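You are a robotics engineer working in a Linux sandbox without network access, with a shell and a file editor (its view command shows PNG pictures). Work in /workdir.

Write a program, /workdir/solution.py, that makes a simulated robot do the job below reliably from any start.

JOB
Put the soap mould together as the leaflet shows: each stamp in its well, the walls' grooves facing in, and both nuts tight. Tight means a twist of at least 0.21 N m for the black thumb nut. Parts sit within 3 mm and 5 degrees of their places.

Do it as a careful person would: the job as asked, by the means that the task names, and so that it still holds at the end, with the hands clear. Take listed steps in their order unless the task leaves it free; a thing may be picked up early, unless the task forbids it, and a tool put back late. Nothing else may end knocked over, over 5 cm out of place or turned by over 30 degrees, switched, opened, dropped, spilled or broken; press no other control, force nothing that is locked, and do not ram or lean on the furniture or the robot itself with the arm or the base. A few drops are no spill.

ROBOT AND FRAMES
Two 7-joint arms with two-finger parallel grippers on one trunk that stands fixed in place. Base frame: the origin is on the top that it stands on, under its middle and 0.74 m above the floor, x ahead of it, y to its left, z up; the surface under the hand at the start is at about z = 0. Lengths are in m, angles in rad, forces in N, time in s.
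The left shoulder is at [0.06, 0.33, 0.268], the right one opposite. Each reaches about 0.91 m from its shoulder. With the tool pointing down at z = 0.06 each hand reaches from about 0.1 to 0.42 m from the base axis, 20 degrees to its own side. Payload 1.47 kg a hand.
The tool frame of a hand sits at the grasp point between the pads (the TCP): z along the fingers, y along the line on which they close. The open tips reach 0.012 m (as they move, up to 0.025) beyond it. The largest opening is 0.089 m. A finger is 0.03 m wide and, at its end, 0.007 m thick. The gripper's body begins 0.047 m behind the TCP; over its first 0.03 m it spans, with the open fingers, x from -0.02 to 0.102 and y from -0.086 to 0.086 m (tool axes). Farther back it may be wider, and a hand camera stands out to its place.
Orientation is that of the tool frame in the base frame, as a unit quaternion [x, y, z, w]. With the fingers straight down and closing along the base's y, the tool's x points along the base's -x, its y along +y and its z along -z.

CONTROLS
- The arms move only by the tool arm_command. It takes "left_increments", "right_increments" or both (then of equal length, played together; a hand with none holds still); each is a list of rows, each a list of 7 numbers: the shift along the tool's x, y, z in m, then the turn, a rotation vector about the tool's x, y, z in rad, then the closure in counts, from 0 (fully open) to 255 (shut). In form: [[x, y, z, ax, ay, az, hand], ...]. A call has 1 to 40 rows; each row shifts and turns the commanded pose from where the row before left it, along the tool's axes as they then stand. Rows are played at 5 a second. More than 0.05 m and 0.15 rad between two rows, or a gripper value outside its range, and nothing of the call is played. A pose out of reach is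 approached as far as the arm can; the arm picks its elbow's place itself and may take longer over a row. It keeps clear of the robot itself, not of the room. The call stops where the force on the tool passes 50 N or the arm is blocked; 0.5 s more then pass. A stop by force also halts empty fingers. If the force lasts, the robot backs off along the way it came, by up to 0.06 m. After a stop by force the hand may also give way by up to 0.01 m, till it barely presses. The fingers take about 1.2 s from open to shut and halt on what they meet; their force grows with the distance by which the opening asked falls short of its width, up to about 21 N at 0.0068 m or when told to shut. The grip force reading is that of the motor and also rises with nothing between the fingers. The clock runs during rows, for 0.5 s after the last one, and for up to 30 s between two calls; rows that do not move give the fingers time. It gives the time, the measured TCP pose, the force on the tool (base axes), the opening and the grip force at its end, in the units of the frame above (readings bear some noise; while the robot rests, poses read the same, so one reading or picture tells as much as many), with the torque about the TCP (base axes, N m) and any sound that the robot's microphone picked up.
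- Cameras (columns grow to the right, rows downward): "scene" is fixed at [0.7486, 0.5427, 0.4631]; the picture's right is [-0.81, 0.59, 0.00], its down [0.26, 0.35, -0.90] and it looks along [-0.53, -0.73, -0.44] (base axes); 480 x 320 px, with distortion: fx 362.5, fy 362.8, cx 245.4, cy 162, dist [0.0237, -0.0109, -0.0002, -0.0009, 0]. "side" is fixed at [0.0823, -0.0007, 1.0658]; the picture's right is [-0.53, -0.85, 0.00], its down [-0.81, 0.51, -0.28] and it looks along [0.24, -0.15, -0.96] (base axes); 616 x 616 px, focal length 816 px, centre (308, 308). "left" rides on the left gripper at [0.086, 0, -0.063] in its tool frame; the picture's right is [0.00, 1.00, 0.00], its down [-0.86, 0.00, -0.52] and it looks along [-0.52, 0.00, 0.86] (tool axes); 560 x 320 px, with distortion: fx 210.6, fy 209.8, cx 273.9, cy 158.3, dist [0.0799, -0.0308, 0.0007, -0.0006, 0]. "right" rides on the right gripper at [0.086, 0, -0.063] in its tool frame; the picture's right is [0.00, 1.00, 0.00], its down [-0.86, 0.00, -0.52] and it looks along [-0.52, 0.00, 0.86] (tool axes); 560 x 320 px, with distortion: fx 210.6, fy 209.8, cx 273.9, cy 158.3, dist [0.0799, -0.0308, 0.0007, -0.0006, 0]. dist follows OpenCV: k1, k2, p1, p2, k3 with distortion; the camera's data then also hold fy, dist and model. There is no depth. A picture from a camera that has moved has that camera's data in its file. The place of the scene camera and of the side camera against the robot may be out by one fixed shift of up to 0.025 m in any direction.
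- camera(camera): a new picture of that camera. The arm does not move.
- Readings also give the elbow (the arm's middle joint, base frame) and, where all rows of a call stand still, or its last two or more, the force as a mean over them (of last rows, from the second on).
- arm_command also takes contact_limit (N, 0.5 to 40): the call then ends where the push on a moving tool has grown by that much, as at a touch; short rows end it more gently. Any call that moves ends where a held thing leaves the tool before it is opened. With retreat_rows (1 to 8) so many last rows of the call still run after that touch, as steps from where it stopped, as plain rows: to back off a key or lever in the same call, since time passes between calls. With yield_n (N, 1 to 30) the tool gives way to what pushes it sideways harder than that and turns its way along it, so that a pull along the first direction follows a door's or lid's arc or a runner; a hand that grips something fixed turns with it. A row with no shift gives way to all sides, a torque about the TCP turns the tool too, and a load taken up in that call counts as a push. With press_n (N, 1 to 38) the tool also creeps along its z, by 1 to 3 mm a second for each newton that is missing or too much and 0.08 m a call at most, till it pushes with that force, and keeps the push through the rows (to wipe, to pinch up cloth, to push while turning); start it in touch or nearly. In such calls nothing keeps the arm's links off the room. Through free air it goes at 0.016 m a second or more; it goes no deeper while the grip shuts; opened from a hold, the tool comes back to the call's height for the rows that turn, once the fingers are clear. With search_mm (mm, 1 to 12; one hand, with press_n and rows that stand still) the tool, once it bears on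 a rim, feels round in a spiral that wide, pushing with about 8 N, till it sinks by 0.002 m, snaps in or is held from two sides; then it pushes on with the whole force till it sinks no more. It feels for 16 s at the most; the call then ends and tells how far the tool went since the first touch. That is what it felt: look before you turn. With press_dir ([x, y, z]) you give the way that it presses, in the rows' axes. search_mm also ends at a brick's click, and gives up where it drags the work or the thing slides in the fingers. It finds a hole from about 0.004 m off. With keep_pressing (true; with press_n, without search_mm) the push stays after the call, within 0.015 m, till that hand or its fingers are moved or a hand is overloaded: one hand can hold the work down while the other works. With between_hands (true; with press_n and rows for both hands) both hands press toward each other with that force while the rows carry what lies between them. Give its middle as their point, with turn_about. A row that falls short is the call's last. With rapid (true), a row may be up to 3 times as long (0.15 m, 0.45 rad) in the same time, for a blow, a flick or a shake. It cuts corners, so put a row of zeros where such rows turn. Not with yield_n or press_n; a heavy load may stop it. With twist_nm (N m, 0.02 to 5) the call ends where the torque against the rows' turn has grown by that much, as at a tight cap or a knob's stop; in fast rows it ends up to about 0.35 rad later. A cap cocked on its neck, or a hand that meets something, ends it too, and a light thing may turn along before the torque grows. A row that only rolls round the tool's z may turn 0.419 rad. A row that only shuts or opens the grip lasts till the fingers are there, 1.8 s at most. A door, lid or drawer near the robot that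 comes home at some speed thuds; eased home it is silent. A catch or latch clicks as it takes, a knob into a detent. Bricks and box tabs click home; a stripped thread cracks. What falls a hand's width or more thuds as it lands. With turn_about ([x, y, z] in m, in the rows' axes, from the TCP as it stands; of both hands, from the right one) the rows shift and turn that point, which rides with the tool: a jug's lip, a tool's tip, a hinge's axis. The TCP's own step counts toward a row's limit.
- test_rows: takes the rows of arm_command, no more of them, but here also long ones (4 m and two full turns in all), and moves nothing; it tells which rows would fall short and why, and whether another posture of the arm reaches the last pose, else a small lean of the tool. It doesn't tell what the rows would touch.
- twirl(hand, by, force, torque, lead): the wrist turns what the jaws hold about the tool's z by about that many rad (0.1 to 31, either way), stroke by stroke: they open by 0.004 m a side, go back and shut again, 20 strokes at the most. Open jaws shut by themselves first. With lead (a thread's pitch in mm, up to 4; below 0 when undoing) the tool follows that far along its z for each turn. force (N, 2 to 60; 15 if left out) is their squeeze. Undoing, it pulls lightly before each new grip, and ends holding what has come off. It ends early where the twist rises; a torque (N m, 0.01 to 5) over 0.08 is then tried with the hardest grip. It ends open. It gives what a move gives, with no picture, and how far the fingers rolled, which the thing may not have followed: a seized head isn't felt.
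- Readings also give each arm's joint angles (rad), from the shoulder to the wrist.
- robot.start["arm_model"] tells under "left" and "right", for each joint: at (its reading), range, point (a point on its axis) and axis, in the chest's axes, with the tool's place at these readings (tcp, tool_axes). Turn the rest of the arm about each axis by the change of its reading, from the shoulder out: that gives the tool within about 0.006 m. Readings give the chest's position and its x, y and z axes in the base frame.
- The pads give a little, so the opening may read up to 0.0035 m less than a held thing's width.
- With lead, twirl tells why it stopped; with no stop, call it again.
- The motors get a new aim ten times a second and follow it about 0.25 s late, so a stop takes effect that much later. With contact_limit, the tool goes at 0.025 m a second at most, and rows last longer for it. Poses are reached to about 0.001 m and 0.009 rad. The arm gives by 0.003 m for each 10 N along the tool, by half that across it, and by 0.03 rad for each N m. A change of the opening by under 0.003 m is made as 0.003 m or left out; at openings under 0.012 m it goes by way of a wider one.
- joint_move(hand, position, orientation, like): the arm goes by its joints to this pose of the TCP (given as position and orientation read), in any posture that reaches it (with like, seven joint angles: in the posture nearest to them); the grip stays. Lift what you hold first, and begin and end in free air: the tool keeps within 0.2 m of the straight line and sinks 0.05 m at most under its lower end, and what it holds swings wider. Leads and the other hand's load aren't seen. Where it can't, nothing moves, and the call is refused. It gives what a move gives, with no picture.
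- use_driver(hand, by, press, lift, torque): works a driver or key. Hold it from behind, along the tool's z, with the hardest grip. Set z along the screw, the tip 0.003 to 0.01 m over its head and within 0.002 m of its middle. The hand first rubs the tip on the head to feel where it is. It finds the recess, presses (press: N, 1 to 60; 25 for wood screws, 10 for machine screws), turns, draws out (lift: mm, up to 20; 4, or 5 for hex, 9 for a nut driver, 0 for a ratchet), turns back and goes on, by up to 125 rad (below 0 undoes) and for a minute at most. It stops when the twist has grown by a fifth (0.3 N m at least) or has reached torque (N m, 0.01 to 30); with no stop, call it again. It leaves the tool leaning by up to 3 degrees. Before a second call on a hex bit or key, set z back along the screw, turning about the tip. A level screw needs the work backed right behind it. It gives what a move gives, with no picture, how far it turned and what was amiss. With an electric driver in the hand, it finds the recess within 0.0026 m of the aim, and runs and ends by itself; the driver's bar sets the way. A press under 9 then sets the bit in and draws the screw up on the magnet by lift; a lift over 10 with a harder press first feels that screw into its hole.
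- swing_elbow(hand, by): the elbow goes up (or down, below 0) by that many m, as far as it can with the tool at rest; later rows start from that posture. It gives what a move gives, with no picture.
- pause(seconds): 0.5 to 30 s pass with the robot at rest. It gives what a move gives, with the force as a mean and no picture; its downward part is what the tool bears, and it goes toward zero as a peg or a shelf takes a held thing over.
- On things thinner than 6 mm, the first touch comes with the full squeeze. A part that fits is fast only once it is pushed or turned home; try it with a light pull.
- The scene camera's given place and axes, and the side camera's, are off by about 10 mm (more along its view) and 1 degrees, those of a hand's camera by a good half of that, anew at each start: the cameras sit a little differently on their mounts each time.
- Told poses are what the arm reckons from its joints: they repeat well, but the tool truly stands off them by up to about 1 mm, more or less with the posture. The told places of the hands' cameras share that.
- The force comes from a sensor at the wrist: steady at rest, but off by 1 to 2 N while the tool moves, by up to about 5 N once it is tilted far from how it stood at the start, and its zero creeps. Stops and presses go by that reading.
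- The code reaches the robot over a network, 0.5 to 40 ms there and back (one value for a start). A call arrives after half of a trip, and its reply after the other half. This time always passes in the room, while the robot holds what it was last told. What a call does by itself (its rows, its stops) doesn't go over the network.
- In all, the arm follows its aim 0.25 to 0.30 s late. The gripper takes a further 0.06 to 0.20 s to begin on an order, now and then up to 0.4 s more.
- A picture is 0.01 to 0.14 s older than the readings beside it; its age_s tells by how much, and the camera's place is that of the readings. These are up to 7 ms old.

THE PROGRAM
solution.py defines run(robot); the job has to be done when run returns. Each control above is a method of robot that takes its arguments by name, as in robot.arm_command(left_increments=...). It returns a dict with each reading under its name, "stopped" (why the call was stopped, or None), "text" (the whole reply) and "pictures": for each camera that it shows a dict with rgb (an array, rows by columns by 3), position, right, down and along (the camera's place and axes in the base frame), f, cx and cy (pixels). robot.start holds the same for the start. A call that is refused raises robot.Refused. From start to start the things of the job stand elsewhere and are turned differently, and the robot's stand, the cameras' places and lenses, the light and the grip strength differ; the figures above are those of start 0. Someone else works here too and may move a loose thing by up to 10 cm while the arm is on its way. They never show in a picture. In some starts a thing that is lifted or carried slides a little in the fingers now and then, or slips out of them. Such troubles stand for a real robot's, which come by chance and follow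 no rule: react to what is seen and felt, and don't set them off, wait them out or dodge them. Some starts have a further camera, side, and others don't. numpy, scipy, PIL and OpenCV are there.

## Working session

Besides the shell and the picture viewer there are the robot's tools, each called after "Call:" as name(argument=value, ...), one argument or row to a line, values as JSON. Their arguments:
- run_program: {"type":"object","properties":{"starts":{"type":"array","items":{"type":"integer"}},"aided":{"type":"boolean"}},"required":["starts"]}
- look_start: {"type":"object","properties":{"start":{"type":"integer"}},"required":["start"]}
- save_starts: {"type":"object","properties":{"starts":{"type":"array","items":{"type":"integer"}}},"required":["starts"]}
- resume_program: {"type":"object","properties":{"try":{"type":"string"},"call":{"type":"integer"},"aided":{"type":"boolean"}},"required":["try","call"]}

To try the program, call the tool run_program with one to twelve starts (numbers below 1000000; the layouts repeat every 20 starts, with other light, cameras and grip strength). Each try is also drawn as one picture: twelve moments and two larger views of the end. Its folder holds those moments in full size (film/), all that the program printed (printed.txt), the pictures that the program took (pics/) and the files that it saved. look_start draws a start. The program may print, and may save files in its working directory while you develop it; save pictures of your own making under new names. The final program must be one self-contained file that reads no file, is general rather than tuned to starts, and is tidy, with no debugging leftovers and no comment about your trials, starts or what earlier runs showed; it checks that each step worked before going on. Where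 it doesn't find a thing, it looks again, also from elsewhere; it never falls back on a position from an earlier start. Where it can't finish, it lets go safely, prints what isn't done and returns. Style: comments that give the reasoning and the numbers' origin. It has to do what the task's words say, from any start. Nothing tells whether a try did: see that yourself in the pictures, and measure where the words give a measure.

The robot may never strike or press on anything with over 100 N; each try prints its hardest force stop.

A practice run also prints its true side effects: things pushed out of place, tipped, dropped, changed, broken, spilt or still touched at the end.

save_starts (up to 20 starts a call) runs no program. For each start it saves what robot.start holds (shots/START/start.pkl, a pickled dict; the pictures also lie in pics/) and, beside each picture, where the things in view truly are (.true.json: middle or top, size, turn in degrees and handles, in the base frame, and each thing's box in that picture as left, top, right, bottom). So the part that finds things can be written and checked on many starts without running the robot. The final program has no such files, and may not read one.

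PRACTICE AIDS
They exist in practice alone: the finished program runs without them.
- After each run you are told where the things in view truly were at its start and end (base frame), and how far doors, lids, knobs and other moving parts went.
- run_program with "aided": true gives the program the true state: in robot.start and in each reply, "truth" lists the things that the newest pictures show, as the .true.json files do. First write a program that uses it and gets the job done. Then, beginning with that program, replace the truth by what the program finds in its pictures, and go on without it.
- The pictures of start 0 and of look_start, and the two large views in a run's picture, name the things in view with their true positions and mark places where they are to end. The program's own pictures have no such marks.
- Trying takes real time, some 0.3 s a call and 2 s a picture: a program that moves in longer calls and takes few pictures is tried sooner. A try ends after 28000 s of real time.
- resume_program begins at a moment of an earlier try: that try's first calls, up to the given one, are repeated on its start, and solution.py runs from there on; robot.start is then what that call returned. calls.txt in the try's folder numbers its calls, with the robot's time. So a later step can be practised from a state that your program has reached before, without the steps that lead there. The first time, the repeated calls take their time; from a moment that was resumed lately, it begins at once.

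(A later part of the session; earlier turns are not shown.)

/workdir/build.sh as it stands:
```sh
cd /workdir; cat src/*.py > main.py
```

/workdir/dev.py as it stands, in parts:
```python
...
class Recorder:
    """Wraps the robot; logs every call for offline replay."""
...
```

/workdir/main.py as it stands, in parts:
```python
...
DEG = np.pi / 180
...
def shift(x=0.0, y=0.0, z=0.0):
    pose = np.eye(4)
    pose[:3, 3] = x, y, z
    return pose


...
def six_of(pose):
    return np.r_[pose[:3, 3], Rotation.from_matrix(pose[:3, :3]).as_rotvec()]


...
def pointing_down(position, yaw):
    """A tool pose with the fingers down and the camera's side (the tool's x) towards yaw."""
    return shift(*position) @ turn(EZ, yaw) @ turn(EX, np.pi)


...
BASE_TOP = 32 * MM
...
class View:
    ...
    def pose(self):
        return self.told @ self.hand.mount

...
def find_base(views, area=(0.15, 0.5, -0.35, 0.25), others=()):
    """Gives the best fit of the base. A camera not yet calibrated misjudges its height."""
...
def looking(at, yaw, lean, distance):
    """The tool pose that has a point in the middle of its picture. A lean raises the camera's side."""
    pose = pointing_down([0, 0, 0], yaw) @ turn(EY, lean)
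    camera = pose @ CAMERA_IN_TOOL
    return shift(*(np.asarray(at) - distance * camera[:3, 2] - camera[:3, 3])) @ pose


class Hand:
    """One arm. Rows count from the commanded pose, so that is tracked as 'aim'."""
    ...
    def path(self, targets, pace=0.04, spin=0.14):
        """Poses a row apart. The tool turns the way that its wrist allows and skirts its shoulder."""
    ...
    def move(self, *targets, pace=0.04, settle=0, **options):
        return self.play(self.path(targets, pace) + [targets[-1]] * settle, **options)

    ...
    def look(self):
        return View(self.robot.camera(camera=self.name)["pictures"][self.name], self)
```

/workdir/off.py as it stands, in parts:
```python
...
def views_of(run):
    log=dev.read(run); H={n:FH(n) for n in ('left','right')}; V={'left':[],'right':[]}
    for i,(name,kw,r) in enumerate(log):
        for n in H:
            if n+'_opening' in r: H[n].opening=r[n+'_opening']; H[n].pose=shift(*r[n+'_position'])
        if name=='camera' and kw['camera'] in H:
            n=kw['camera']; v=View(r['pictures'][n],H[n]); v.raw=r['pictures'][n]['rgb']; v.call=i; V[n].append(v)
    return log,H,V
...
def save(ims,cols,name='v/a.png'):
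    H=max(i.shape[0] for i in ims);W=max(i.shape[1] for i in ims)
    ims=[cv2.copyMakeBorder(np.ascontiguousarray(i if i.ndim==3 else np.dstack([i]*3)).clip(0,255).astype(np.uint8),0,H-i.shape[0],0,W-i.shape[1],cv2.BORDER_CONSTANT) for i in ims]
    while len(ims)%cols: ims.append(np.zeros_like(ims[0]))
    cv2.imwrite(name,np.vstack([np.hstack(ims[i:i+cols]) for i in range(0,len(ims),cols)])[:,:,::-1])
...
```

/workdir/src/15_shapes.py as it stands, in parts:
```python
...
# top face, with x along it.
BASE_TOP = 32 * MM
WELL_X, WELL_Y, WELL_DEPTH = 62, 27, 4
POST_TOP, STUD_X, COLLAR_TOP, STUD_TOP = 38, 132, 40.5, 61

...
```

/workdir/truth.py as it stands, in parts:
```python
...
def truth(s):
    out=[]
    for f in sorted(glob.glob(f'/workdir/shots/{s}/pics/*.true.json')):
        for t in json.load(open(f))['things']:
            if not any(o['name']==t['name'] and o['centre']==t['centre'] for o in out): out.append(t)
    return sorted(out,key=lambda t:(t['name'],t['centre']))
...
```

```bash
cd /workdir && cat exp1.py survey_exp.py dev.py off.py ba1.py truth.py lg.py mont.py
```

```text
import sys
sys.path.insert(0,'/workdir')
from main import *
from dev import Recorder
import pickle, json
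np.set_printoptions(suppress=True,precision=2,linewidth=170)
def ps(p): 
    s=six_of(p); return np.r_[s[:3]*1000,s[3:]/DEG]
M=pickle.load(open('/workdir/mount0.pkl','rb'))
from truth import truth
T=truth(0)
def things(kind): return [shift(*t['centre'])@turn(EZ,t['yaw']*DEG) for t in T if t['name']==kind.name]
def rep(h,tag,goal=None,held=None):
    r=h.reply; print('  ',tag,'STOP' if r['stopped'] else '','F',h.force,'T',h.torque,'o',h.opening,'off',ps(inv(h.aim)@h.pose)[:3],'err' if goal is not None else '',ps(inv(goal)@h.pose@held) if goal is not None else '',r.get('sound',''))
def park(h): h.move(pointing_down([0.3,0.5*h.side,0.33],0))
def up(h,z): h.move(raised(h.aim,z-h.aim[2,3]))
def yaw_near(yaw,want=0): return yaw if abs(wrap(yaw-want))<=np.pi/2 else wrap(yaw+np.pi)
def pick(h,kind,pose,yaw=None,depth=0.018,x=0,pics=False):
    top=pose[2,3]+kind.height/2
    if yaw is None: yaw=yaw_near(yaw_of(pose),-1.0*h.side)
    c=apply(pose,[x,0,0])
    h.move(pointing_down([c[0],c[1],0.17],yaw))
    h.open_to(kind.width+0.018)
    h.move(pointing_down([c[0],c[1],top+0.07],yaw),settle=2)
    v=h.look()
    f=fit([v],kind.shape,pose,[3*MM,3*MM,1*MM,0.3*DEG,0.3*DEG,2*DEG])
    print(kind.name,'truth',ps(pose),'fit',ps(f.pose),round(f.support,2),round(f.count))
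    pose=shift(z=pose[2,3]-f.pose[2,3])@f.pose
    if kind.length>0.05: yaw=yaw_near(yaw_of(pose),yaw)
    c=apply(pose,[x,0,0])
    g=pointing_down([c[0],c[1],top-depth+tip_reach(kind.width)],yaw)
    h.move(raised(g,depth+0.008))
    h.move(g,pace=0.005,contact_limit=5,settle=2); rep(h,'down')
    if pics: h.look()
    h.open_to(0); rep(h,'shut')
    if pics: h.look()
    held=inv(h.pose)@pose
    if kind.length>0.05: level=turn(EX,np.pi)@(turn(EZ,np.pi) if held[0,0]<0 else np.eye(4))
    else: level=turn(EX,np.pi)
    held=shift(held[0,3],0,held[2,3])@level
    h.move(raised(h.aim,0.03),pace=0.015,settle=2*pics)
    if pics: h.look()
    up(h,0.17)
    return held
def wiggle(h,radius,depth):
    c=h.aim
    a=np.arange(1,17)/8*2*np.pi
    poses=[shift(radius*np.cos(t),radius*np.sin(t),-depth*min(1,0.6+0.4*k/8))@c for k,t in enumerate(a)]
    h.play(poses+[raised(c,-depth)]*3)
def place(h,kind,held,base,local,entry,others=(),off=(0,0),release=True):
    goal=base@local
    tool=goal@inv(held)
    h.move(raised(tool,max(0.17-tool[2,3],entry+0.03)))
    h.move(raised(tool,entry+0.02),settle=2)
    v=h.look()
    if kind.length>0.05: spread=[3*MM,0.3*MM,2*MM,0.2*DEG,2*DEG,0.2*DEG]
    else: spread=[3*MM,0.5*MM,1*MM,0.2*DEG,2*DEG,0.2*DEG]
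    f=fit([v],kind.shape,v.tool@held,spread)
    b=fit([v],BASE,base,[3*MM,3*MM,0.5*MM,0.2*DEG,0.2*DEG,1*DEG],others=[bx.moved(f.pose) for bx in kind.shape.boxes]+list(others))
    print('   in hand',ps(inv(v.tool@held)@f.pose),round(f.support,2),round(f.count),'base',ps(inv(base)@b.pose),round(b.support,2),round(b.count))
    goal=base@shift(*off)@local; tool=goal@inv(held)
    h.move(raised(tool,entry+0.003),pace=0.01,settle=2); rep(h,'hover',goal,held)
    radii=[0.8,1.3,1.8,2.3]; last=1
    for k in range(12):
        z=h.aim[2,3]-tool[2,3]
        if z>entry-0.0039: ok=h.move(raised(tool,entry-0.004),pace=0.001,contact_limit=1.5,settle=2)
        elif z>0.0031: ok=h.move(raised(tool,0.003),pace=0.0025,contact_limit=3,settle=2)
        else: ok=h.move(raised(tool,-0.003),pace=0.001,contact_limit=3)
        rep(h,'feed',goal,held)
        z=h.aim[2,3]-tool[2,3]
        if not ok:
            if z<0.0015 or not radii: break
            wiggle(h,radii.pop(0)*MM,0.0018); rep(h,'wiggle',goal,held)
        elif z<-0.002: break
    if release:
        h.open_to(max(kind.width+0.008,0.014))
        h.move(raised(h.aim,0.03),pace=0.01,settle=2); rep(h,'free'); h.look(); up(h,0.17)
    return goal,held
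def start(robot):
    H={n:Hand(robot,n) for n in ('left','right')}
    for n in H: H[n].mount=M[n]
    return H
B=shift(0.3674,-0.1552,BASE_TOP)@turn(EZ,-87.8*DEG)
import sys
sys.path.insert(0,'/workdir')
from main import *
from dev import Recorder
def run(robot):
    robot=Recorder(robot)
    base=[t for t in robot.start['truth'] if t['name']=='soap mould base'][0]
    C=np.array([*base['centre'][:2],0.03])
    H={n:Hand(robot,n) for n in ('left','right')}
    def park(h): 
        ok=h.move(pointing_down([0.3,0.5*h.side,0.33],0)); print('park',h.name,ok,h.reply['stopped'],h.reply[h.name+'_joint angles'])
    for h in H.values():
        h.move(pointing_down([min(h.aim[0,3],0.40),h.aim[1,3],0.35],np.pi)); park(h)
    for h in H.values():
        s=h.side
        views=[looking([0.43,0.42*s,0],0,31*DEG,0.33), looking([0.28,0.30*s,0],s*90*DEG,15*DEG,0.33),looking([0.43,0.14*s,0],0,31*DEG,0.33),looking([0.28,0.22*s,0],-s*90*DEG,15*DEG,0.33)]
        for yaw,lean,d in ((-s*120,0,0.23),(-s*50,20,0.23),(s*10,0,0.23),(s*60,20,0.23),(s*100,0,0.23)):
            views.append(looking(C,yaw*DEG,lean*DEG,d))
        for p in views:
            ok=h.move(p,settle=2); h.picture()
            e=six_of(inv(p)@h.pose)
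            if not ok or abs(e[:3]).max()>0.002 or abs(e[3:]).max()>0.015: print(h.name,p[:3,3].round(2),ok,h.reply['stopped'],e.round(3),h.reply[h.name+'_joint angles'])
        h.move(shift(z=0.1)@h.aim); park(h)
import pickle, numpy as np
class Recorder:
    """Wraps the robot; logs every call for offline replay."""
    def __init__(s,robot):
        s.r=robot; s.start=robot.start; s.Refused=robot.Refused; s.f=open('log.pkl','wb'); s.n=0
        pickle.dump(('start',{},robot.start),s.f)
    def __getattr__(s,name):
        fn=getattr(s.r,name)
        def call(**kw):
            s.n+=1
            try: r=fn(**kw)
            except s.Refused as e:
                pickle.dump((name,kw,{'refused':str(e)}),s.f); s.f.flush(); raise
            pickle.dump((name,kw,r),s.f); s.f.flush(); s.last=r
            return r
        return call
def read(path):
    out=[]
    with open(path+'/log.pkl','rb') as f:
        while True:
            try: out.append(pickle.load(f))
            except Exception: return out
# offline helpers
from main import *
import dev, time
np.set_printoptions(suppress=True,precision=2,linewidth=170)
class FH:
    def __init__(s,name): s.name=name; s.mount=np.eye(4); s.opening=0.089
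def views_of(run):
    log=dev.read(run); H={n:FH(n) for n in ('left','right')}; V={'left':[],'right':[]}
    for i,(name,kw,r) in enumerate(log):
        for n in H:
            if n+'_opening' in r: H[n].opening=r[n+'_opening']; H[n].pose=shift(*r[n+'_position'])
        if name=='camera' and kw['camera'] in H:
            n=kw['camera']; v=View(r['pictures'][n],H[n]); v.raw=r['pictures'][n]['rgb']; v.call=i; V[n].append(v)
    return log,H,V
def draw(v,items,sc=2,gamma=1.0,mask=False):
    im=cv2.resize((255*(v.raw/255.)**gamma).astype(np.uint8),None,fx=sc,fy=sc,interpolation=cv2.INTER_CUBIC)
    for it in items:
        shape,pose=it[:2]
        pts=shape.visible_edges(apply(inv(pose),v.pose[:3,3]))[0]
        if not len(pts): continue
        for u in v.project(apply(pose,pts)):
            if abs(u).max()<2000: cv2.circle(im,tuple(((u+0.5)*sc-0.5).round().astype(int)),1 if sc>2 else 0,it[2] if len(it)>2 else (0,255,0),-1)
    if mask:
        m=cv2.resize(v.fingers(),None,fx=sc,fy=sc,interpolation=cv2.INTER_NEAREST)
        cv2.drawContours(im,cv2.findContours(m,cv2.RETR_LIST,cv2.CHAIN_APPROX_NONE)[0],-1,(255,0,255),1)
    return im
def save(ims,cols,name='v/a.png'):
    H=max(i.shape[0] for i in ims);W=max(i.shape[1] for i in ims)
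    ims=[cv2.copyMakeBorder(np.ascontiguousarray(i if i.ndim==3 else np.dstack([i]*3)).clip(0,255).astype(np.uint8),0,H-i.shape[0],0,W-i.shape[1],cv2.BORDER_CONSTANT) for i in ims]
    while len(ims)%cols: ims.append(np.zeros_like(ims[0]))
    cv2.imwrite(name,np.vstack([np.hstack(ims[i:i+cols]) for i in range(0,len(ims),cols)])[:,:,::-1])
def ps(p): 
    s=six_of(p); return np.r_[s[:3]*1000,s[3:]/DEG]
def calib(H,V,n,verbose=True):
    h=H[n]; vs=V[n][4:9]
    f=find_base(vs[2:3])
    base=shift(f.pose[0,3],f.pose[1,3],BASE_TOP)@turn(EZ,yaw_of(f.pose))
    for k,sub in enumerate((vs[2:3],vs[1:4],vs)):
        f=fit(sub,BASE,base,LEVEL,(12,9,6,4,3,2) if k<2 else (6,4,3,2,1.5,1.5,1.5),mount_of=h); base=shift(f.pose[0,3],f.pose[1,3],BASE_TOP)@turn(EZ,yaw_of(f.pose))
    if verbose: print(n,ps(f.pose),round(f.support,2),'mount',ps(h.mount))
    return f.pose
from off import *
import pickle,sys
from scipy.optimize import least_squares
from truth import truth
M=pickle.load(open('mount0.pkl','rb'))
log,H,V=views_of('runs/008_start0')
n=sys.argv[1]; H[n].mount=M[n]
print(log[V[n][0].call][2]['pictures'][n]['position'],log[V[n][0].call][2]['pictures'][n]['right'])
views=V[n][:9]+V[n][9:14] if n=='left' else V[n][:19]
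objs=[(BASE,shift(0.3668,-0.1553,BASE_TOP)@turn(EZ,92.2*DEG),'base')]
for t in truth(0):
    k=[k for k in KINDS if k.name==t['name']]
    if k and (k[0].height>0.03)==(n=='left'): objs.append((k[0].shape,shift(*t['centre'])@turn(EZ,t['yaw']*DEG),t['name']))
f0=views[0].focal.copy(); c0=views[0].centre.copy(); d0=views[0].dist.copy()
N=len(objs)
def setp(p):
    H[n].mount=M[n]@step(np.r_[p[:3]*MM,p[3:6]*DEG])
    for v in views: v.focal=f0*(1+p[6:8]/100); v.centre=c0+p[8:10]; v.dist=d0+[p[10]/100,p[11]/100,0,0,0]
    return [o[1]@shift(*p[12+5*i:15+5*i]*MM)@turn(EZ,p[15+5*i]*DEG)@np.diag([1+p[16+5*i]/100]*3+[1]) for i,o in enumerate(objs)]
for mode in ('mount','intr','scale'):
  p=np.zeros(12+5*N)
  sig=np.r_[[10]*3,[1]*3,[5 if mode=='intr' else 1e-4]*6,np.tile([5,5,5,2,3 if mode=='scale' else 1e-4],N)]; sig[14]=1e-3
  for reach in (3,2,1.5):
    P=setp(p); obs=[]
    for v in views:
        for i,o in enumerate(objs):
            others=[b.moved(q) for j,(q,oo) in enumerate(zip(P,objs)) if j!=i for b in oo[0].boxes[-3:]]
            pts,off,w,st,rate=edge_terms(v,o[0],P[i],reach,others)
            if len(pts)<10: continue
            u=v.project(apply(P[i],pts)); J=np.stack([v.project(apply(P[i],pts+1e-5*e))-u for e in np.eye(3)],-1)/1e-5
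            nrm=unit(np.einsum('nij,nj->ni',np.linalg.pinv(J.transpose(0,2,1)),rate))
            obs.append((v,i,pts,u+off[:,None]*nrm,nrm,np.sqrt(w*st**2/(st**2+.16))))
    def res(p):
        P=setp(p); return np.concatenate([((v.project(apply(P[i],pts))-u)*nrm).sum(1)*w for v,i,pts,u,nrm,w in obs]+[p/sig])
    r=least_squares(res,p,loss='soft_l1',f_scale=0.3,x_scale=sig,max_nfev=6); p=r.x
  P=setp(p); print(mode,round(r.cost,1),'mount',ps(H[n].mount),'intr',p[6:12])
  for i,o in enumerate(objs): print('   ',o[2],p[12+5*i:17+5*i])
import json,glob
def truth(s):
    out=[]
    for f in sorted(glob.glob(f'/workdir/shots/{s}/pics/*.true.json')):
        for t in json.load(open(f))['things']:
            if not any(o['name']==t['name'] and o['centre']==t['centre'] for o in out): out.append(t)
    return sorted(out,key=lambda t:(t['name'],t['centre']))
if __name__=='__main__':
    for s in range(20):
        T=truth(s)
        print('==',s,len(T))
        line=''
        for t in T:
            n=''.join(w[:2] for w in t['name'].split())
            c=t['centre']
            line+=f"{n}({c[0]*1000:.0f},{c[1]*1000:.0f},{c[2]*1000:.0f}|{t['yaw']:.0f}{'|T'+str(t['tilt']) if t['tilt'] else ''}) "
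        print(line)
import sys,dev,re,numpy as np
np.set_printoptions(suppress=True,precision=1,linewidth=200)
run=sys.argv[1]; a=int(sys.argv[2]); b=int(sys.argv[3])
import glob
run=glob.glob(f'runs/{run}*')[0]
for i,(name,kw,r) in enumerate(dev.read(run)):
    if not a<=i<=b or name=='start': continue
    if name=='camera': print(i,'camera',kw['camera']); continue
    if 'refused' in r: print(i,name,'REFUSED',r['refused']); continue
    h=kw.get('hand') or ('left' if 'left_increments' in kw else 'right')
    rows=np.array(kw.get(h+'_increments',[[0]*7]))
    o={k:(round(v,3) if isinstance(v,float) else v) for k,v in kw.items() if 'incr' not in k}
    if name=='test_rows': print(i,'test',h,r['text'][:150].replace('\n',' ')); continue
    st=(r.get('stopped') or '').replace('the force on the tool changed by as much as was asked','touch').replace("; the commanded pose now lies on the row's line, as far along as the tool got",'').replace('stopped in row ','R').replace(' hand','')
    print(i,'' if name=='arm_command' else name,h[0],len(rows),rows[:,:3].sum(0)*1000,int(rows[-1,6]),o or '','->',np.array(r[h+'_position'])*1000,'F',np.array(r[h+'_ft_force']),'o',r[h+'_opening'],st,r.get('sound',''))
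import cv2,sys,numpy as np
# mont.py out cols scale [rot] files...
out,cols,sc=sys.argv[1],int(sys.argv[2]),float(sys.argv[3]); fs=sys.argv[4:]
rot=False
if fs[0]=='rot': rot=True; fs=fs[1:]
ims=[]
for f in fs:
    im=cv2.imread(f)
    if rot: im=im[::-1,::-1]
    im=cv2.resize(im,None,fx=sc,fy=sc,interpolation=cv2.INTER_CUBIC if sc>1 else cv2.INTER_AREA)
    p=f.split('/')
    cv2.putText(im,(p[-3] if len(p)>2 else '')+' '+p[-1][:-4],(3,14),0,0.45,(0,255,255),1)
    ims.append(im)
H=max(i.shape[0] for i in ims);W=max(i.shape[1] for i in ims)
ims=[cv2.copyMakeBorder(i,0,H-i.shape[0],0,W-i.shape[1],cv2.BORDER_CONSTANT) for i in ims]
while len(ims)%cols: ims.append(np.zeros_like(ims[0]))
cv2.imwrite(out,np.vstack([np.hstack(ims[i:i+cols]) for i in range(0,len(ims),cols)]))
```

```bash
cd /workdir && python truth.py; python - <<'E'
from truth import truth
for t in truth(0): print(t)
E
```

```text
== 0 16
blthnu(335,-578,9|124) clba(370,-499,22|-4) crdi(447,81,28|-90) crdi(447,215,28|-90) host(451,-436,15|-90) host(451,-366,15|-90) last(222,-318,7|-157) last(233,-383,15|-149) lodi(343,149,28|-90) lowa(239,149,28|90) lowa(291,149,28|90) pist(398,-376,15|177) pist(399,-434,15|-176) shwa(395,85,28|90) shwa(395,213,28|90) somoba(367,-155,47|-88) 
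== 1 16
blthnu(217,-324,17|47) clba(301,-465,22|0) crdi(394,126,28|-92) crdi(399,260,28|-92) host(401,-386,15|-90) host(401,-316,15|-90) last(228,-552,7|70) last(257,-386,15|-90) lodi(292,197,28|-92) lowa(188,201,28|88) lowa(240,199,28|88) pist(329,-316,15|-90) pist(344,-371,15|-179) shwa(342,131,28|88) shwa(347,259,28|88) somoba(309,-107,47|-88) 
== 2 16
blthnu(211,-263,9|98) clba(350,-449,22|0) crdi(423,124,28|-91) crdi(426,258,28|-91) host(422,-279,13|60|T21) host(429,-380,15|-173) last(283,-293,15|87) last(307,-386,15|-90) lodi(321,193,28|-91) lowa(217,195,28|89) lowa(290,154,28|91) pist(379,-386,15|-90) pist(507,-380,13|-180|T22) shwa(374,256,28|89) shwa(402,184,28|-89) somoba(310,-96,47|-9) 
== 3 16
blthnu(286,-374,9|26) clba(300,-299,22|0) crdi(388,278,28|-90) crdi(388,412,28|-90) host(416,-239,15|169) host(419,-152,15|57) last(173,-368,7|-129) last(320,-245,15|-132) lodi(284,345,28|-90) lowa(180,345,28|90) lowa(232,345,28|90) pist(154,-237,15|99) pist(346,-151,15|-150) shwa(336,281,28|90) shwa(437,488,20|-55) somoba(314,44,47|-95) 
== 4 16
blthnu(221,-269,9|65) clba(259,-456,20|-4|T6) crdi(438,128,28|-90) crdi(438,262,28|-90) host(436,-328,15|-126) host(451,-386,15|-90) last(257,-330,15|115) last(321,-339,15|-161) lodi(334,195,28|-90) lowa(230,195,28|90) lowa(282,195,28|90) pist(379,-386,15|-90) pist(379,-316,15|-90) shwa(386,131,28|90) shwa(386,259,28|90) somoba(358,-106,47|-91) 
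== 5 16
blthnu(208,-167,9|4) clba(350,-349,22|0) crdi(438,228,28|-90) crdi(438,362,28|-90) host(451,-286,15|-90) host(507,-296,13|-8|T22) last(209,-422,7|-128) last(229,-228,15|149) lodi(334,295,28|-90) lowa(230,295,28|90) lowa(282,295,28|90) pist(379,-286,15|-90) pist(456,-205,15|-18) shwa(386,231,28|90) shwa(386,359,28|90) somoba(355,-10,47|-90) 
== 6 16
blthnu(283,-441,9|-59) clba(350,-349,22|0) crdi(438,228,28|-90) crdi(438,362,28|-90) host(451,-286,15|-90) host(516,-254,11|77|T15) last(228,-297,15|15) last(289,-204,15|82) lodi(334,295,28|-90) lowa(216,173,28|117) lowa(360,348,28|-88) pist(379,-286,15|-90) pist(379,-216,15|-90) shwa(386,231,28|90) shwa(386,359,28|90) somoba(370,-10,47|-92) 
== 7 16
blthnu(255,-264,15|173|T90) clba(350,-449,22|0) crdi(438,128,28|-90) crdi(438,262,28|-90) host(451,-386,15|-90) host(454,-299,15|106) last(306,-393,15|-91) last(359,-261,7|-164) lodi(334,195,28|-90) lowa(230,195,28|90) lowa(282,195,28|90) pist(379,-386,15|-90) pist(379,-316,15|-90) shwa(333,28,5|-159|T90) shwa(386,259,28|90) somoba(323,-114,47|12) 
== 8 16
blthnu(279,-368,9|-135) clba(300,-299,22|0) crdi(396,274,28|-91) crdi(398,408,28|-91) host(389,-228,15|-30) host(401,-166,15|-90) last(184,-240,15|-67) last(257,-166,15|-90) lodi(293,343,28|-91) lowa(189,345,28|89) lowa(371,364,28|-93) pist(329,-236,15|-90) pist(332,-152,15|8) shwa(344,278,28|89) shwa(427,416,28|94) somoba(316,43,47|-92) 
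== 9 16
blthnu(230,-171,9|65) clba(350,-349,22|0) crdi(438,228,28|-90) crdi(438,362,28|-90) host(451,-286,15|-90) host(513,-295,12|-118|T17) last(250,-435,7|91) last(325,-445,7|-89) lodi(334,295,28|-90) lowa(230,295,28|90) lowa(282,295,28|90) pist(191,-238,12|1|T19) pist(395,-268,15|96) shwa(214,183,28|-1) shwa(386,359,28|90) somoba(355,-10,47|-90) 
== 10 16
blthnu(174,-197,17|-12) clba(300,-349,22|0) crdi(396,370,28|-90) crdi(397,236,28|-90) host(401,-286,15|-90) host(414,-208,15|-55) last(211,-419,7|-19) last(256,-299,15|-28) lodi(292,302,28|-90) lowa(188,302,28|90) lowa(240,302,28|90) pist(329,-286,15|-90) pist(329,-216,15|-90) shwa(344,366,28|90) shwa(345,238,28|90) somoba(257,15,47|-24) 
== 11 16
blthnu(163,-240,17|-107) clba(300,-399,22|0) crdi(388,178,28|-90) crdi(388,312,28|-90) host(401,-336,15|-90) host(401,-266,15|-90) last(227,-486,7|-152) last(256,-337,15|69) lodi(284,245,28|-90) lowa(180,245,28|90) lowa(232,245,28|90) pist(329,-266,15|-90) pist(347,-338,15|-23) shwa(336,181,28|90) shwa(336,309,28|90) somoba(274,-112,47|179) 
== 12 16
blthnu(166,-256,17|-26) clba(300,-399,22|0) crdi(388,178,28|-90) crdi(388,312,28|-90) host(401,-266,15|-90) host(419,-349,15|-162) last(251,-480,7|146) last(269,-312,15|150) lodi(284,245,28|-90) lowa(180,245,28|90) lowa(232,245,28|90) pist(329,-266,15|-90) pist(347,-345,15|171) shwa(336,181,28|90) shwa(439,335,20|87) somoba(305,-60,47|-90) 
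== 13 16
blthnu(353,-485,9|67) clba(350,-399,22|0) crdi(438,178,28|-90) crdi(438,312,28|-90) host(449,-253,15|-91) host(451,-336,15|-90) last(235,-214,7|-57) last(307,-266,15|-90) lodi(334,245,28|-90) lowa(236,226,28|-98) lowa(282,245,28|90) pist(379,-266,15|-90) pist(388,-324,15|-69) shwa(386,181,28|90) shwa(386,309,28|90) somoba(370,-56,47|-91) 
== 14 16
blthnu(235,-316,17|-90) clba(263,-480,13|-3|T23) crdi(438,128,28|-90) crdi(438,262,28|-90) host(433,-400,15|-152) host(512,-360,12|90|T17) last(292,-382,15|89) last(307,-316,15|-90) lodi(334,195,28|-90) lowa(263,74,28|179) lowa(282,195,28|90) pist(379,-386,15|-90) pist(379,-316,15|-90) shwa(386,131,28|90) shwa(467,276,28|99) somoba(337,-185,47|179) 
== 15 16
blthnu(253,-437,9|-44) clba(350,-349,22|0) crdi(438,228,28|-90) crdi(438,362,28|-90) host(451,-286,15|-90) host(514,-290,12|-178|T16) last(309,-221,15|60) last(334,-438,7|137) lodi(334,295,28|-90) lowa(230,295,28|90) lowa(282,295,28|90) pist(379,-286,15|-90) pist(379,-193,15|107) shwa(386,359,28|90) shwa(468,343,28|98) somoba(328,-10,47|-13) 
== 16 16
blthnu(245,-475,9|-148) clba(300,-399,22|0) crdi(398,318,28|-89) crdi(401,184,28|-89) host(401,-336,15|-90) host(415,-224,12|-142|T17) last(169,-280,15|-176) last(183,-226,12|-84|T18) lodi(296,249,28|-89) lowa(173,143,28|-82) lowa(244,247,28|91) pist(329,-336,15|-90) pist(329,-228,13|45|T20) shwa(349,186,28|91) shwa(461,321,5|85|T90) somoba(281,-88,47|-180) 
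== 17 16
blthnu(338,-261,9|-136) clba(350,-449,22|0) crdi(438,128,28|-90) crdi(438,262,28|-90) host(451,-386,15|-90) host(513,-388,12|58|T17) last(213,-526,7|-122) last(219,-396,15|-77) lodi(334,195,28|-90) lowa(230,195,28|90) lowa(260,144,28|85) pist(379,-386,15|-90) pist(379,-316,15|-90) shwa(386,259,28|90) shwa(464,225,28|-97) somoba(346,-139,47|179) 
== 18 16
blthnu(203,-230,13|172|T48) clba(300,-399,22|0) crdi(388,178,28|-90) crdi(388,312,28|-90) host(401,-336,15|-90) host(423,-229,13|-82|T21) last(245,-468,7|-6) last(254,-319,15|-82) lodi(284,245,28|-90) lowa(180,245,28|90) lowa(232,245,28|90) pist(329,-336,15|-90) pist(329,-266,15|-90) shwa(365,249,28|-86) shwa(440,233,20|90) somoba(305,-60,47|-90) 
== 19 16
blthnu(205,-287,16|141|T6) clba(350,-449,22|0) crdi(438,128,28|-90) crdi(438,262,28|-90) host(451,-386,15|-90) host(505,-394,14|84|T25) last(230,-530,7|106) last(232,-382,15|-36) lodi(334,195,28|-90) lowa(230,195,28|90) lowa(282,195,28|90) pist(379,-386,15|-90) pist(439,-328,15|44) shwa(386,259,28|90) shwa(471,168,28|-106) somoba(355,-110,47|-90) 
{'name': 'black thumb nut', 'centre': [0.335, -0.578, 0.009], 'size': [0.03, 0.03, 0.017], 'yaw': 124.0, 'tilt': 0, 'foot_top_z': [0.0, 0.017]}
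{'name': 'clamp bar', 'centre': [0.37, -0.499, 0.022], 'size': [0.29, 0.026, 0.012], 'yaw': -4.0, 'tilt': 0, 'foot_top_z': [0.016, 0.028], 'box': [-22, 135, -17, 148]}
{'name': 'cross divider', 'centre': [0.447, 0.081, 0.028], 'size': [0.111, 0.004, 0.04], 'yaw': -90.0, 'tilt': 0, 'foot_top_z': [0.008, 0.048], 'box': [347, 96, 453, 110]}
{'name': 'cross divider', 'centre': [0.447, 0.215, 0.028], 'size': [0.111, 0.004, 0.04], 'yaw': -90.0, 'tilt': 0, 'foot_top_z': [0.008, 0.048], 'box': [449, 96, 568, 109]}
{'name': 'honey stamp', 'centre': [0.451, -0.436, 0.015], 'size': [0.036, 0.036, 0.014], 'yaw': -90.0, 'tilt': 0, 'foot_top_z': [0.008, 0.023], 'box': [-22, 88, 19, 118]}
{'name': 'honey stamp', 'centre': [0.451, -0.366, 0.015], 'size': [0.036, 0.036, 0.014], 'yaw': -90.0, 'tilt': 0, 'foot_top_z': [0.008, 0.023], 'box': [31, 88, 72, 118]}
{'name': 'lavender stamp', 'centre': [0.222, -0.318, 0.007], 'size': [0.036, 0.036, 0.014], 'yaw': -157.0, 'tilt': 0, 'foot_top_z': [0.0, 0.015]}
{'name': 'lavender stamp', 'centre': [0.233, -0.383, 0.015], 'size': [0.036, 0.036, 0.014], 'yaw': -149.0, 'tilt': 0, 'foot_top_z': [0.008, 0.023]}
{'name': 'long divider', 'centre': [0.343, 0.149, 0.028], 'size': [0.189, 0.004, 0.04], 'yaw': -90.0, 'tilt': 0, 'foot_top_z': [0.008, 0.048], 'box': [392, -6, 562, 8]}
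{'name': 'long wall', 'centre': [0.239, 0.149, 0.028], 'size': [0.18, 0.01, 0.04], 'yaw': 90.0, 'tilt': 0, 'foot_top_z': [0.008, 0.048]}
{'name': 'long wall', 'centre': [0.291, 0.149, 0.028], 'size': [0.18, 0.01, 0.04], 'yaw': 90.0, 'tilt': 0, 'foot_top_z': [0.008, 0.048]}
{'name': 'pine stamp', 'centre': [0.398, -0.376, 0.015], 'size': [0.036, 0.036, 0.014], 'yaw': 177.0, 'tilt': 0, 'foot_top_z': [0.008, 0.023], 'box': [-3, 41, 42, 76]}
{'name': 'pine stamp', 'centre': [0.399, -0.434, 0.015], 'size': [0.036, 0.036, 0.014], 'yaw': -176.0, 'tilt': 0, 'foot_top_z': [0.008, 0.023], 'box': [-21, 46, -3, 78]}
{'name': 'short wall', 'centre': [0.395, 0.085, 0.028], 'size': [0.102, 0.01, 0.04], 'yaw': 90.0, 'tilt': 0, 'foot_top_z': [0.008, 0.048], 'box': [361, 49, 475, 66]}
{'name': 'short wall', 'centre': [0.395, 0.213, 0.028], 'size': [0.102, 0.01, 0.04], 'yaw': 90.0, 'tilt': 0, 'foot_top_z': [0.008, 0.048], 'box': [471, 49, 567, 64]}
{'name': 'soap mould base', 'centre': [0.367, -0.155, 0.047], 'size': [0.296, 0.152, 0.093], 'yaw': -88.0, 'tilt': 0, 'foot_top_z': [0.0, 0.093], 'box': [11, -8, 342, 108]}
```

View /workdir/start0/pics/000_scene.png

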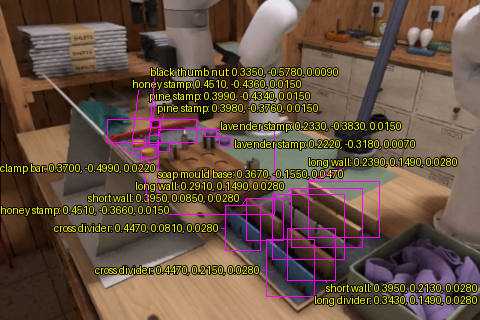

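View /workdir/start0/pics/000_side.png

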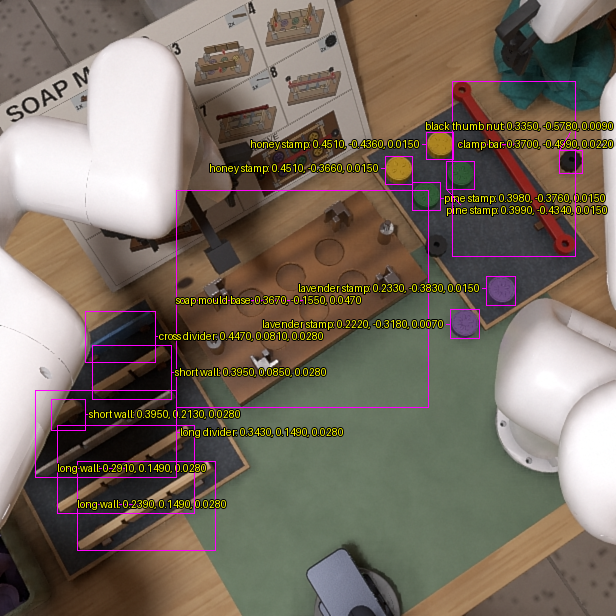

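```bash
cd /workdir && sed -i 's/^BASE_TOP = 32/BASE_TOP = 33/; s/POST_TOP, STUD_X, COLLAR_TOP, STUD_TOP = 38, 132, 40.5, 61/POST_TOP, STUD_X, COLLAR_TOP, STUD_TOP = 38, 132, 40.5, 60/' src/15_shapes.py && sh build.sh && python - <<'E'
from off import *
log,H,V=views_of('runs/008_start0')
save([v.raw for v in V['left'][:4]+V['right'][:4]+V['left'][4:7:2]+V['right'][4:7:2]],3)
E
```

```text
(no output)
```

View /workdir/v/a.png

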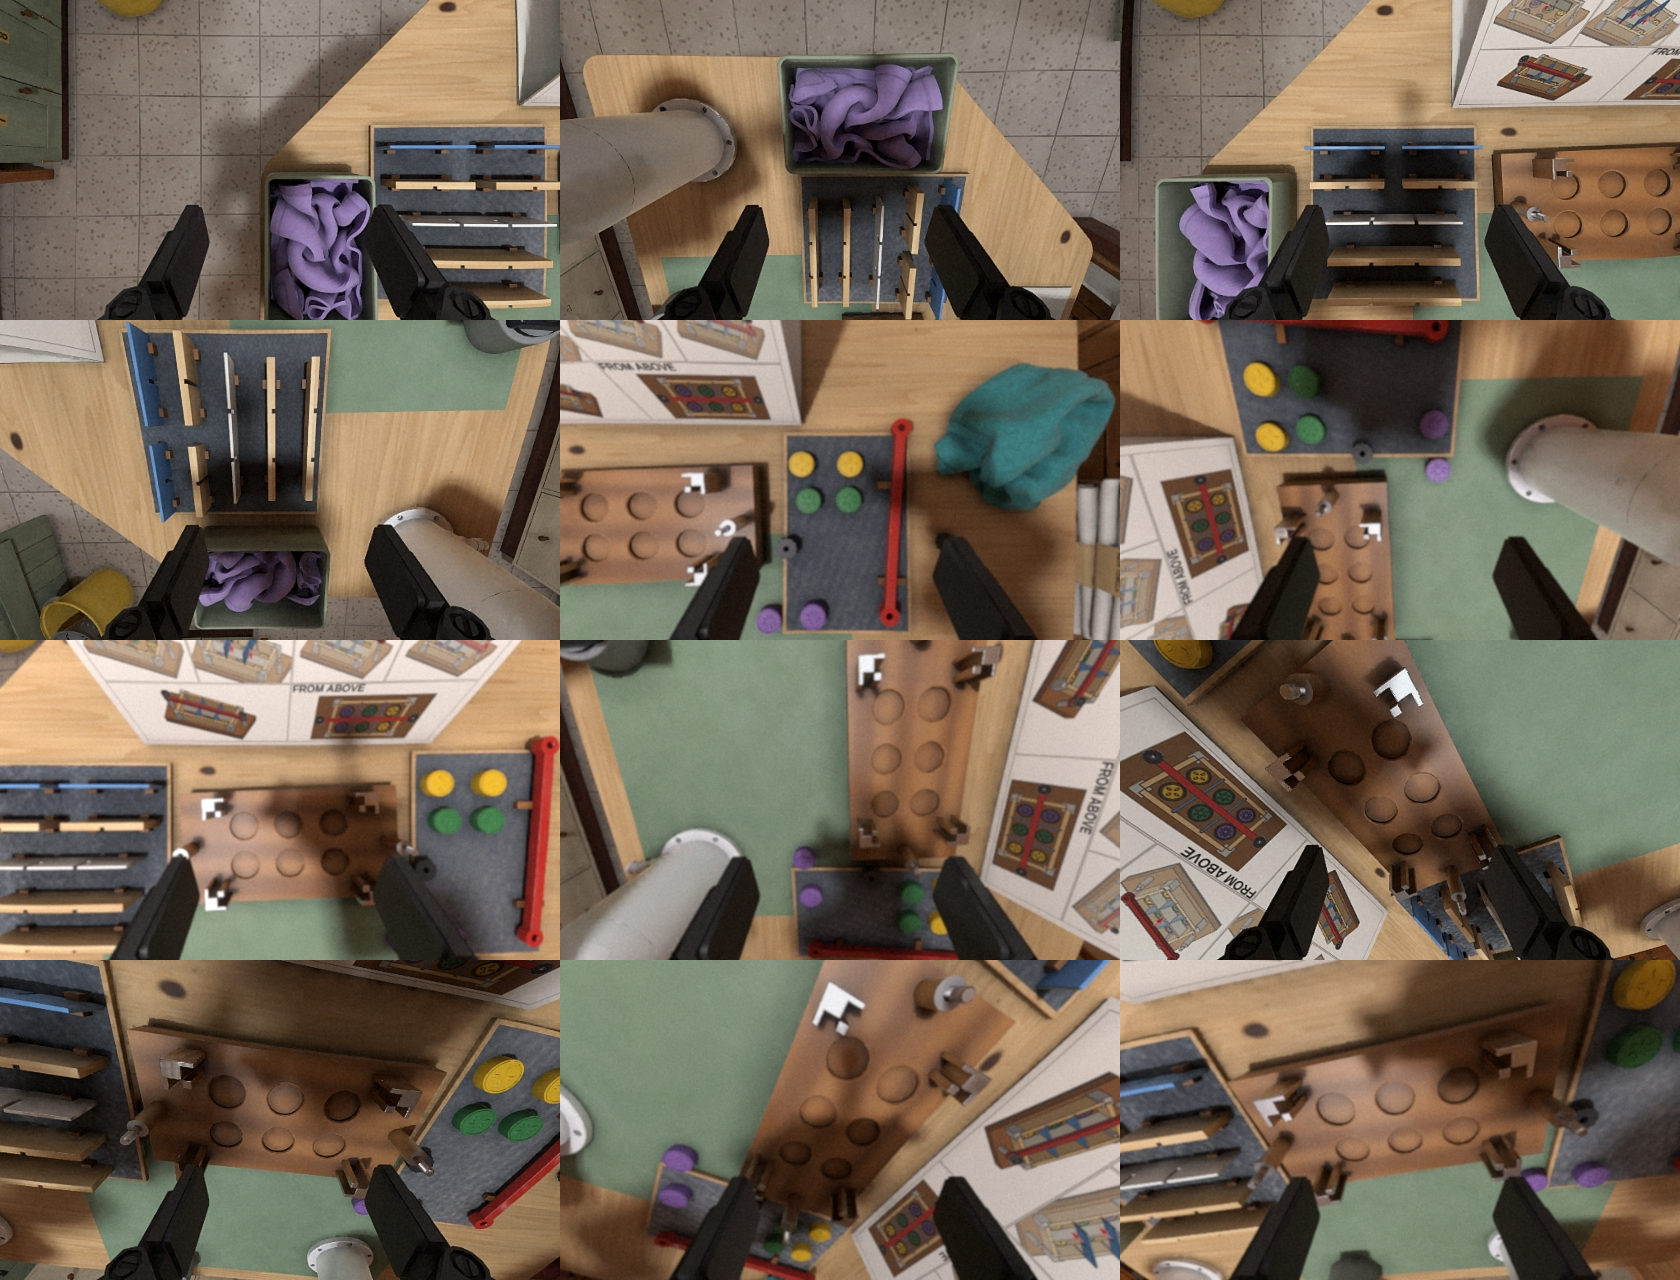

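```bash
cd /workdir && cat > solution.py <<'E'
import sys
sys.path.insert(0,'/workdir')
from main import *
from dev import Recorder
def park(h): h.move(pointing_down([0.3,0.5*h.side,0.33],0))
def survey_poses(s):
    return [looking([0.40,0.48*s,0],0,31*DEG,0.31), looking([0.25,0.46*s,0],0,10*DEG,0.31),
            looking([0.30,0.38*s,0],s*90*DEG,15*DEG,0.31),
            looking([0.43,0.26*s,0],0,31*DEG,0.31), looking([0.25,0.22*s,0],0,10*DEG,0.31),
            looking([0.30,0.20*s,0],-s*90*DEG,15*DEG,0.31), looking([0.36,0.0,0],0,25*DEG,0.31)]
def run(robot):
    robot=Recorder(robot)
    H={n:Hand(robot,n) for n in ('left','right')}
    for h in H.values():
        h.closure=255
        h.move(pointing_down([min(h.aim[0,3],0.40),h.aim[1,3],0.35],np.pi)); park(h)
    V=[]
    def see(h,p):
        ok=h.move(p,settle=2); V.append(h.look())
        if not ok: print(h.name,p[:3,3].round(2),ok,h.reply['stopped'])
    for h in H.values():
        for p in survey_poses(h.side): see(h,p)
        park(h)
    f=find_base([V[5],V[6]])
    print(six_of(f.pose).round(3),round(f.support,2))
    C=np.r_[f.pose[:2,3],BASE_TOP]
    for h in H.values():
        s=h.side; h.closure=0
        for yaw,lean,d,off in ((-s*120,0,0.23,0),(-s*50,20,0.23,0.04),(s*10,0,0.23,0),(s*60,20,0.23,-0.04),(s*100,0,0.23,0)):
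            see(h,looking(C,yaw*DEG,lean*DEG,d)@shift(y=off))
        h.move(shift(z=0.1)@h.aim); park(h)
E
```

```text
(no output)
```

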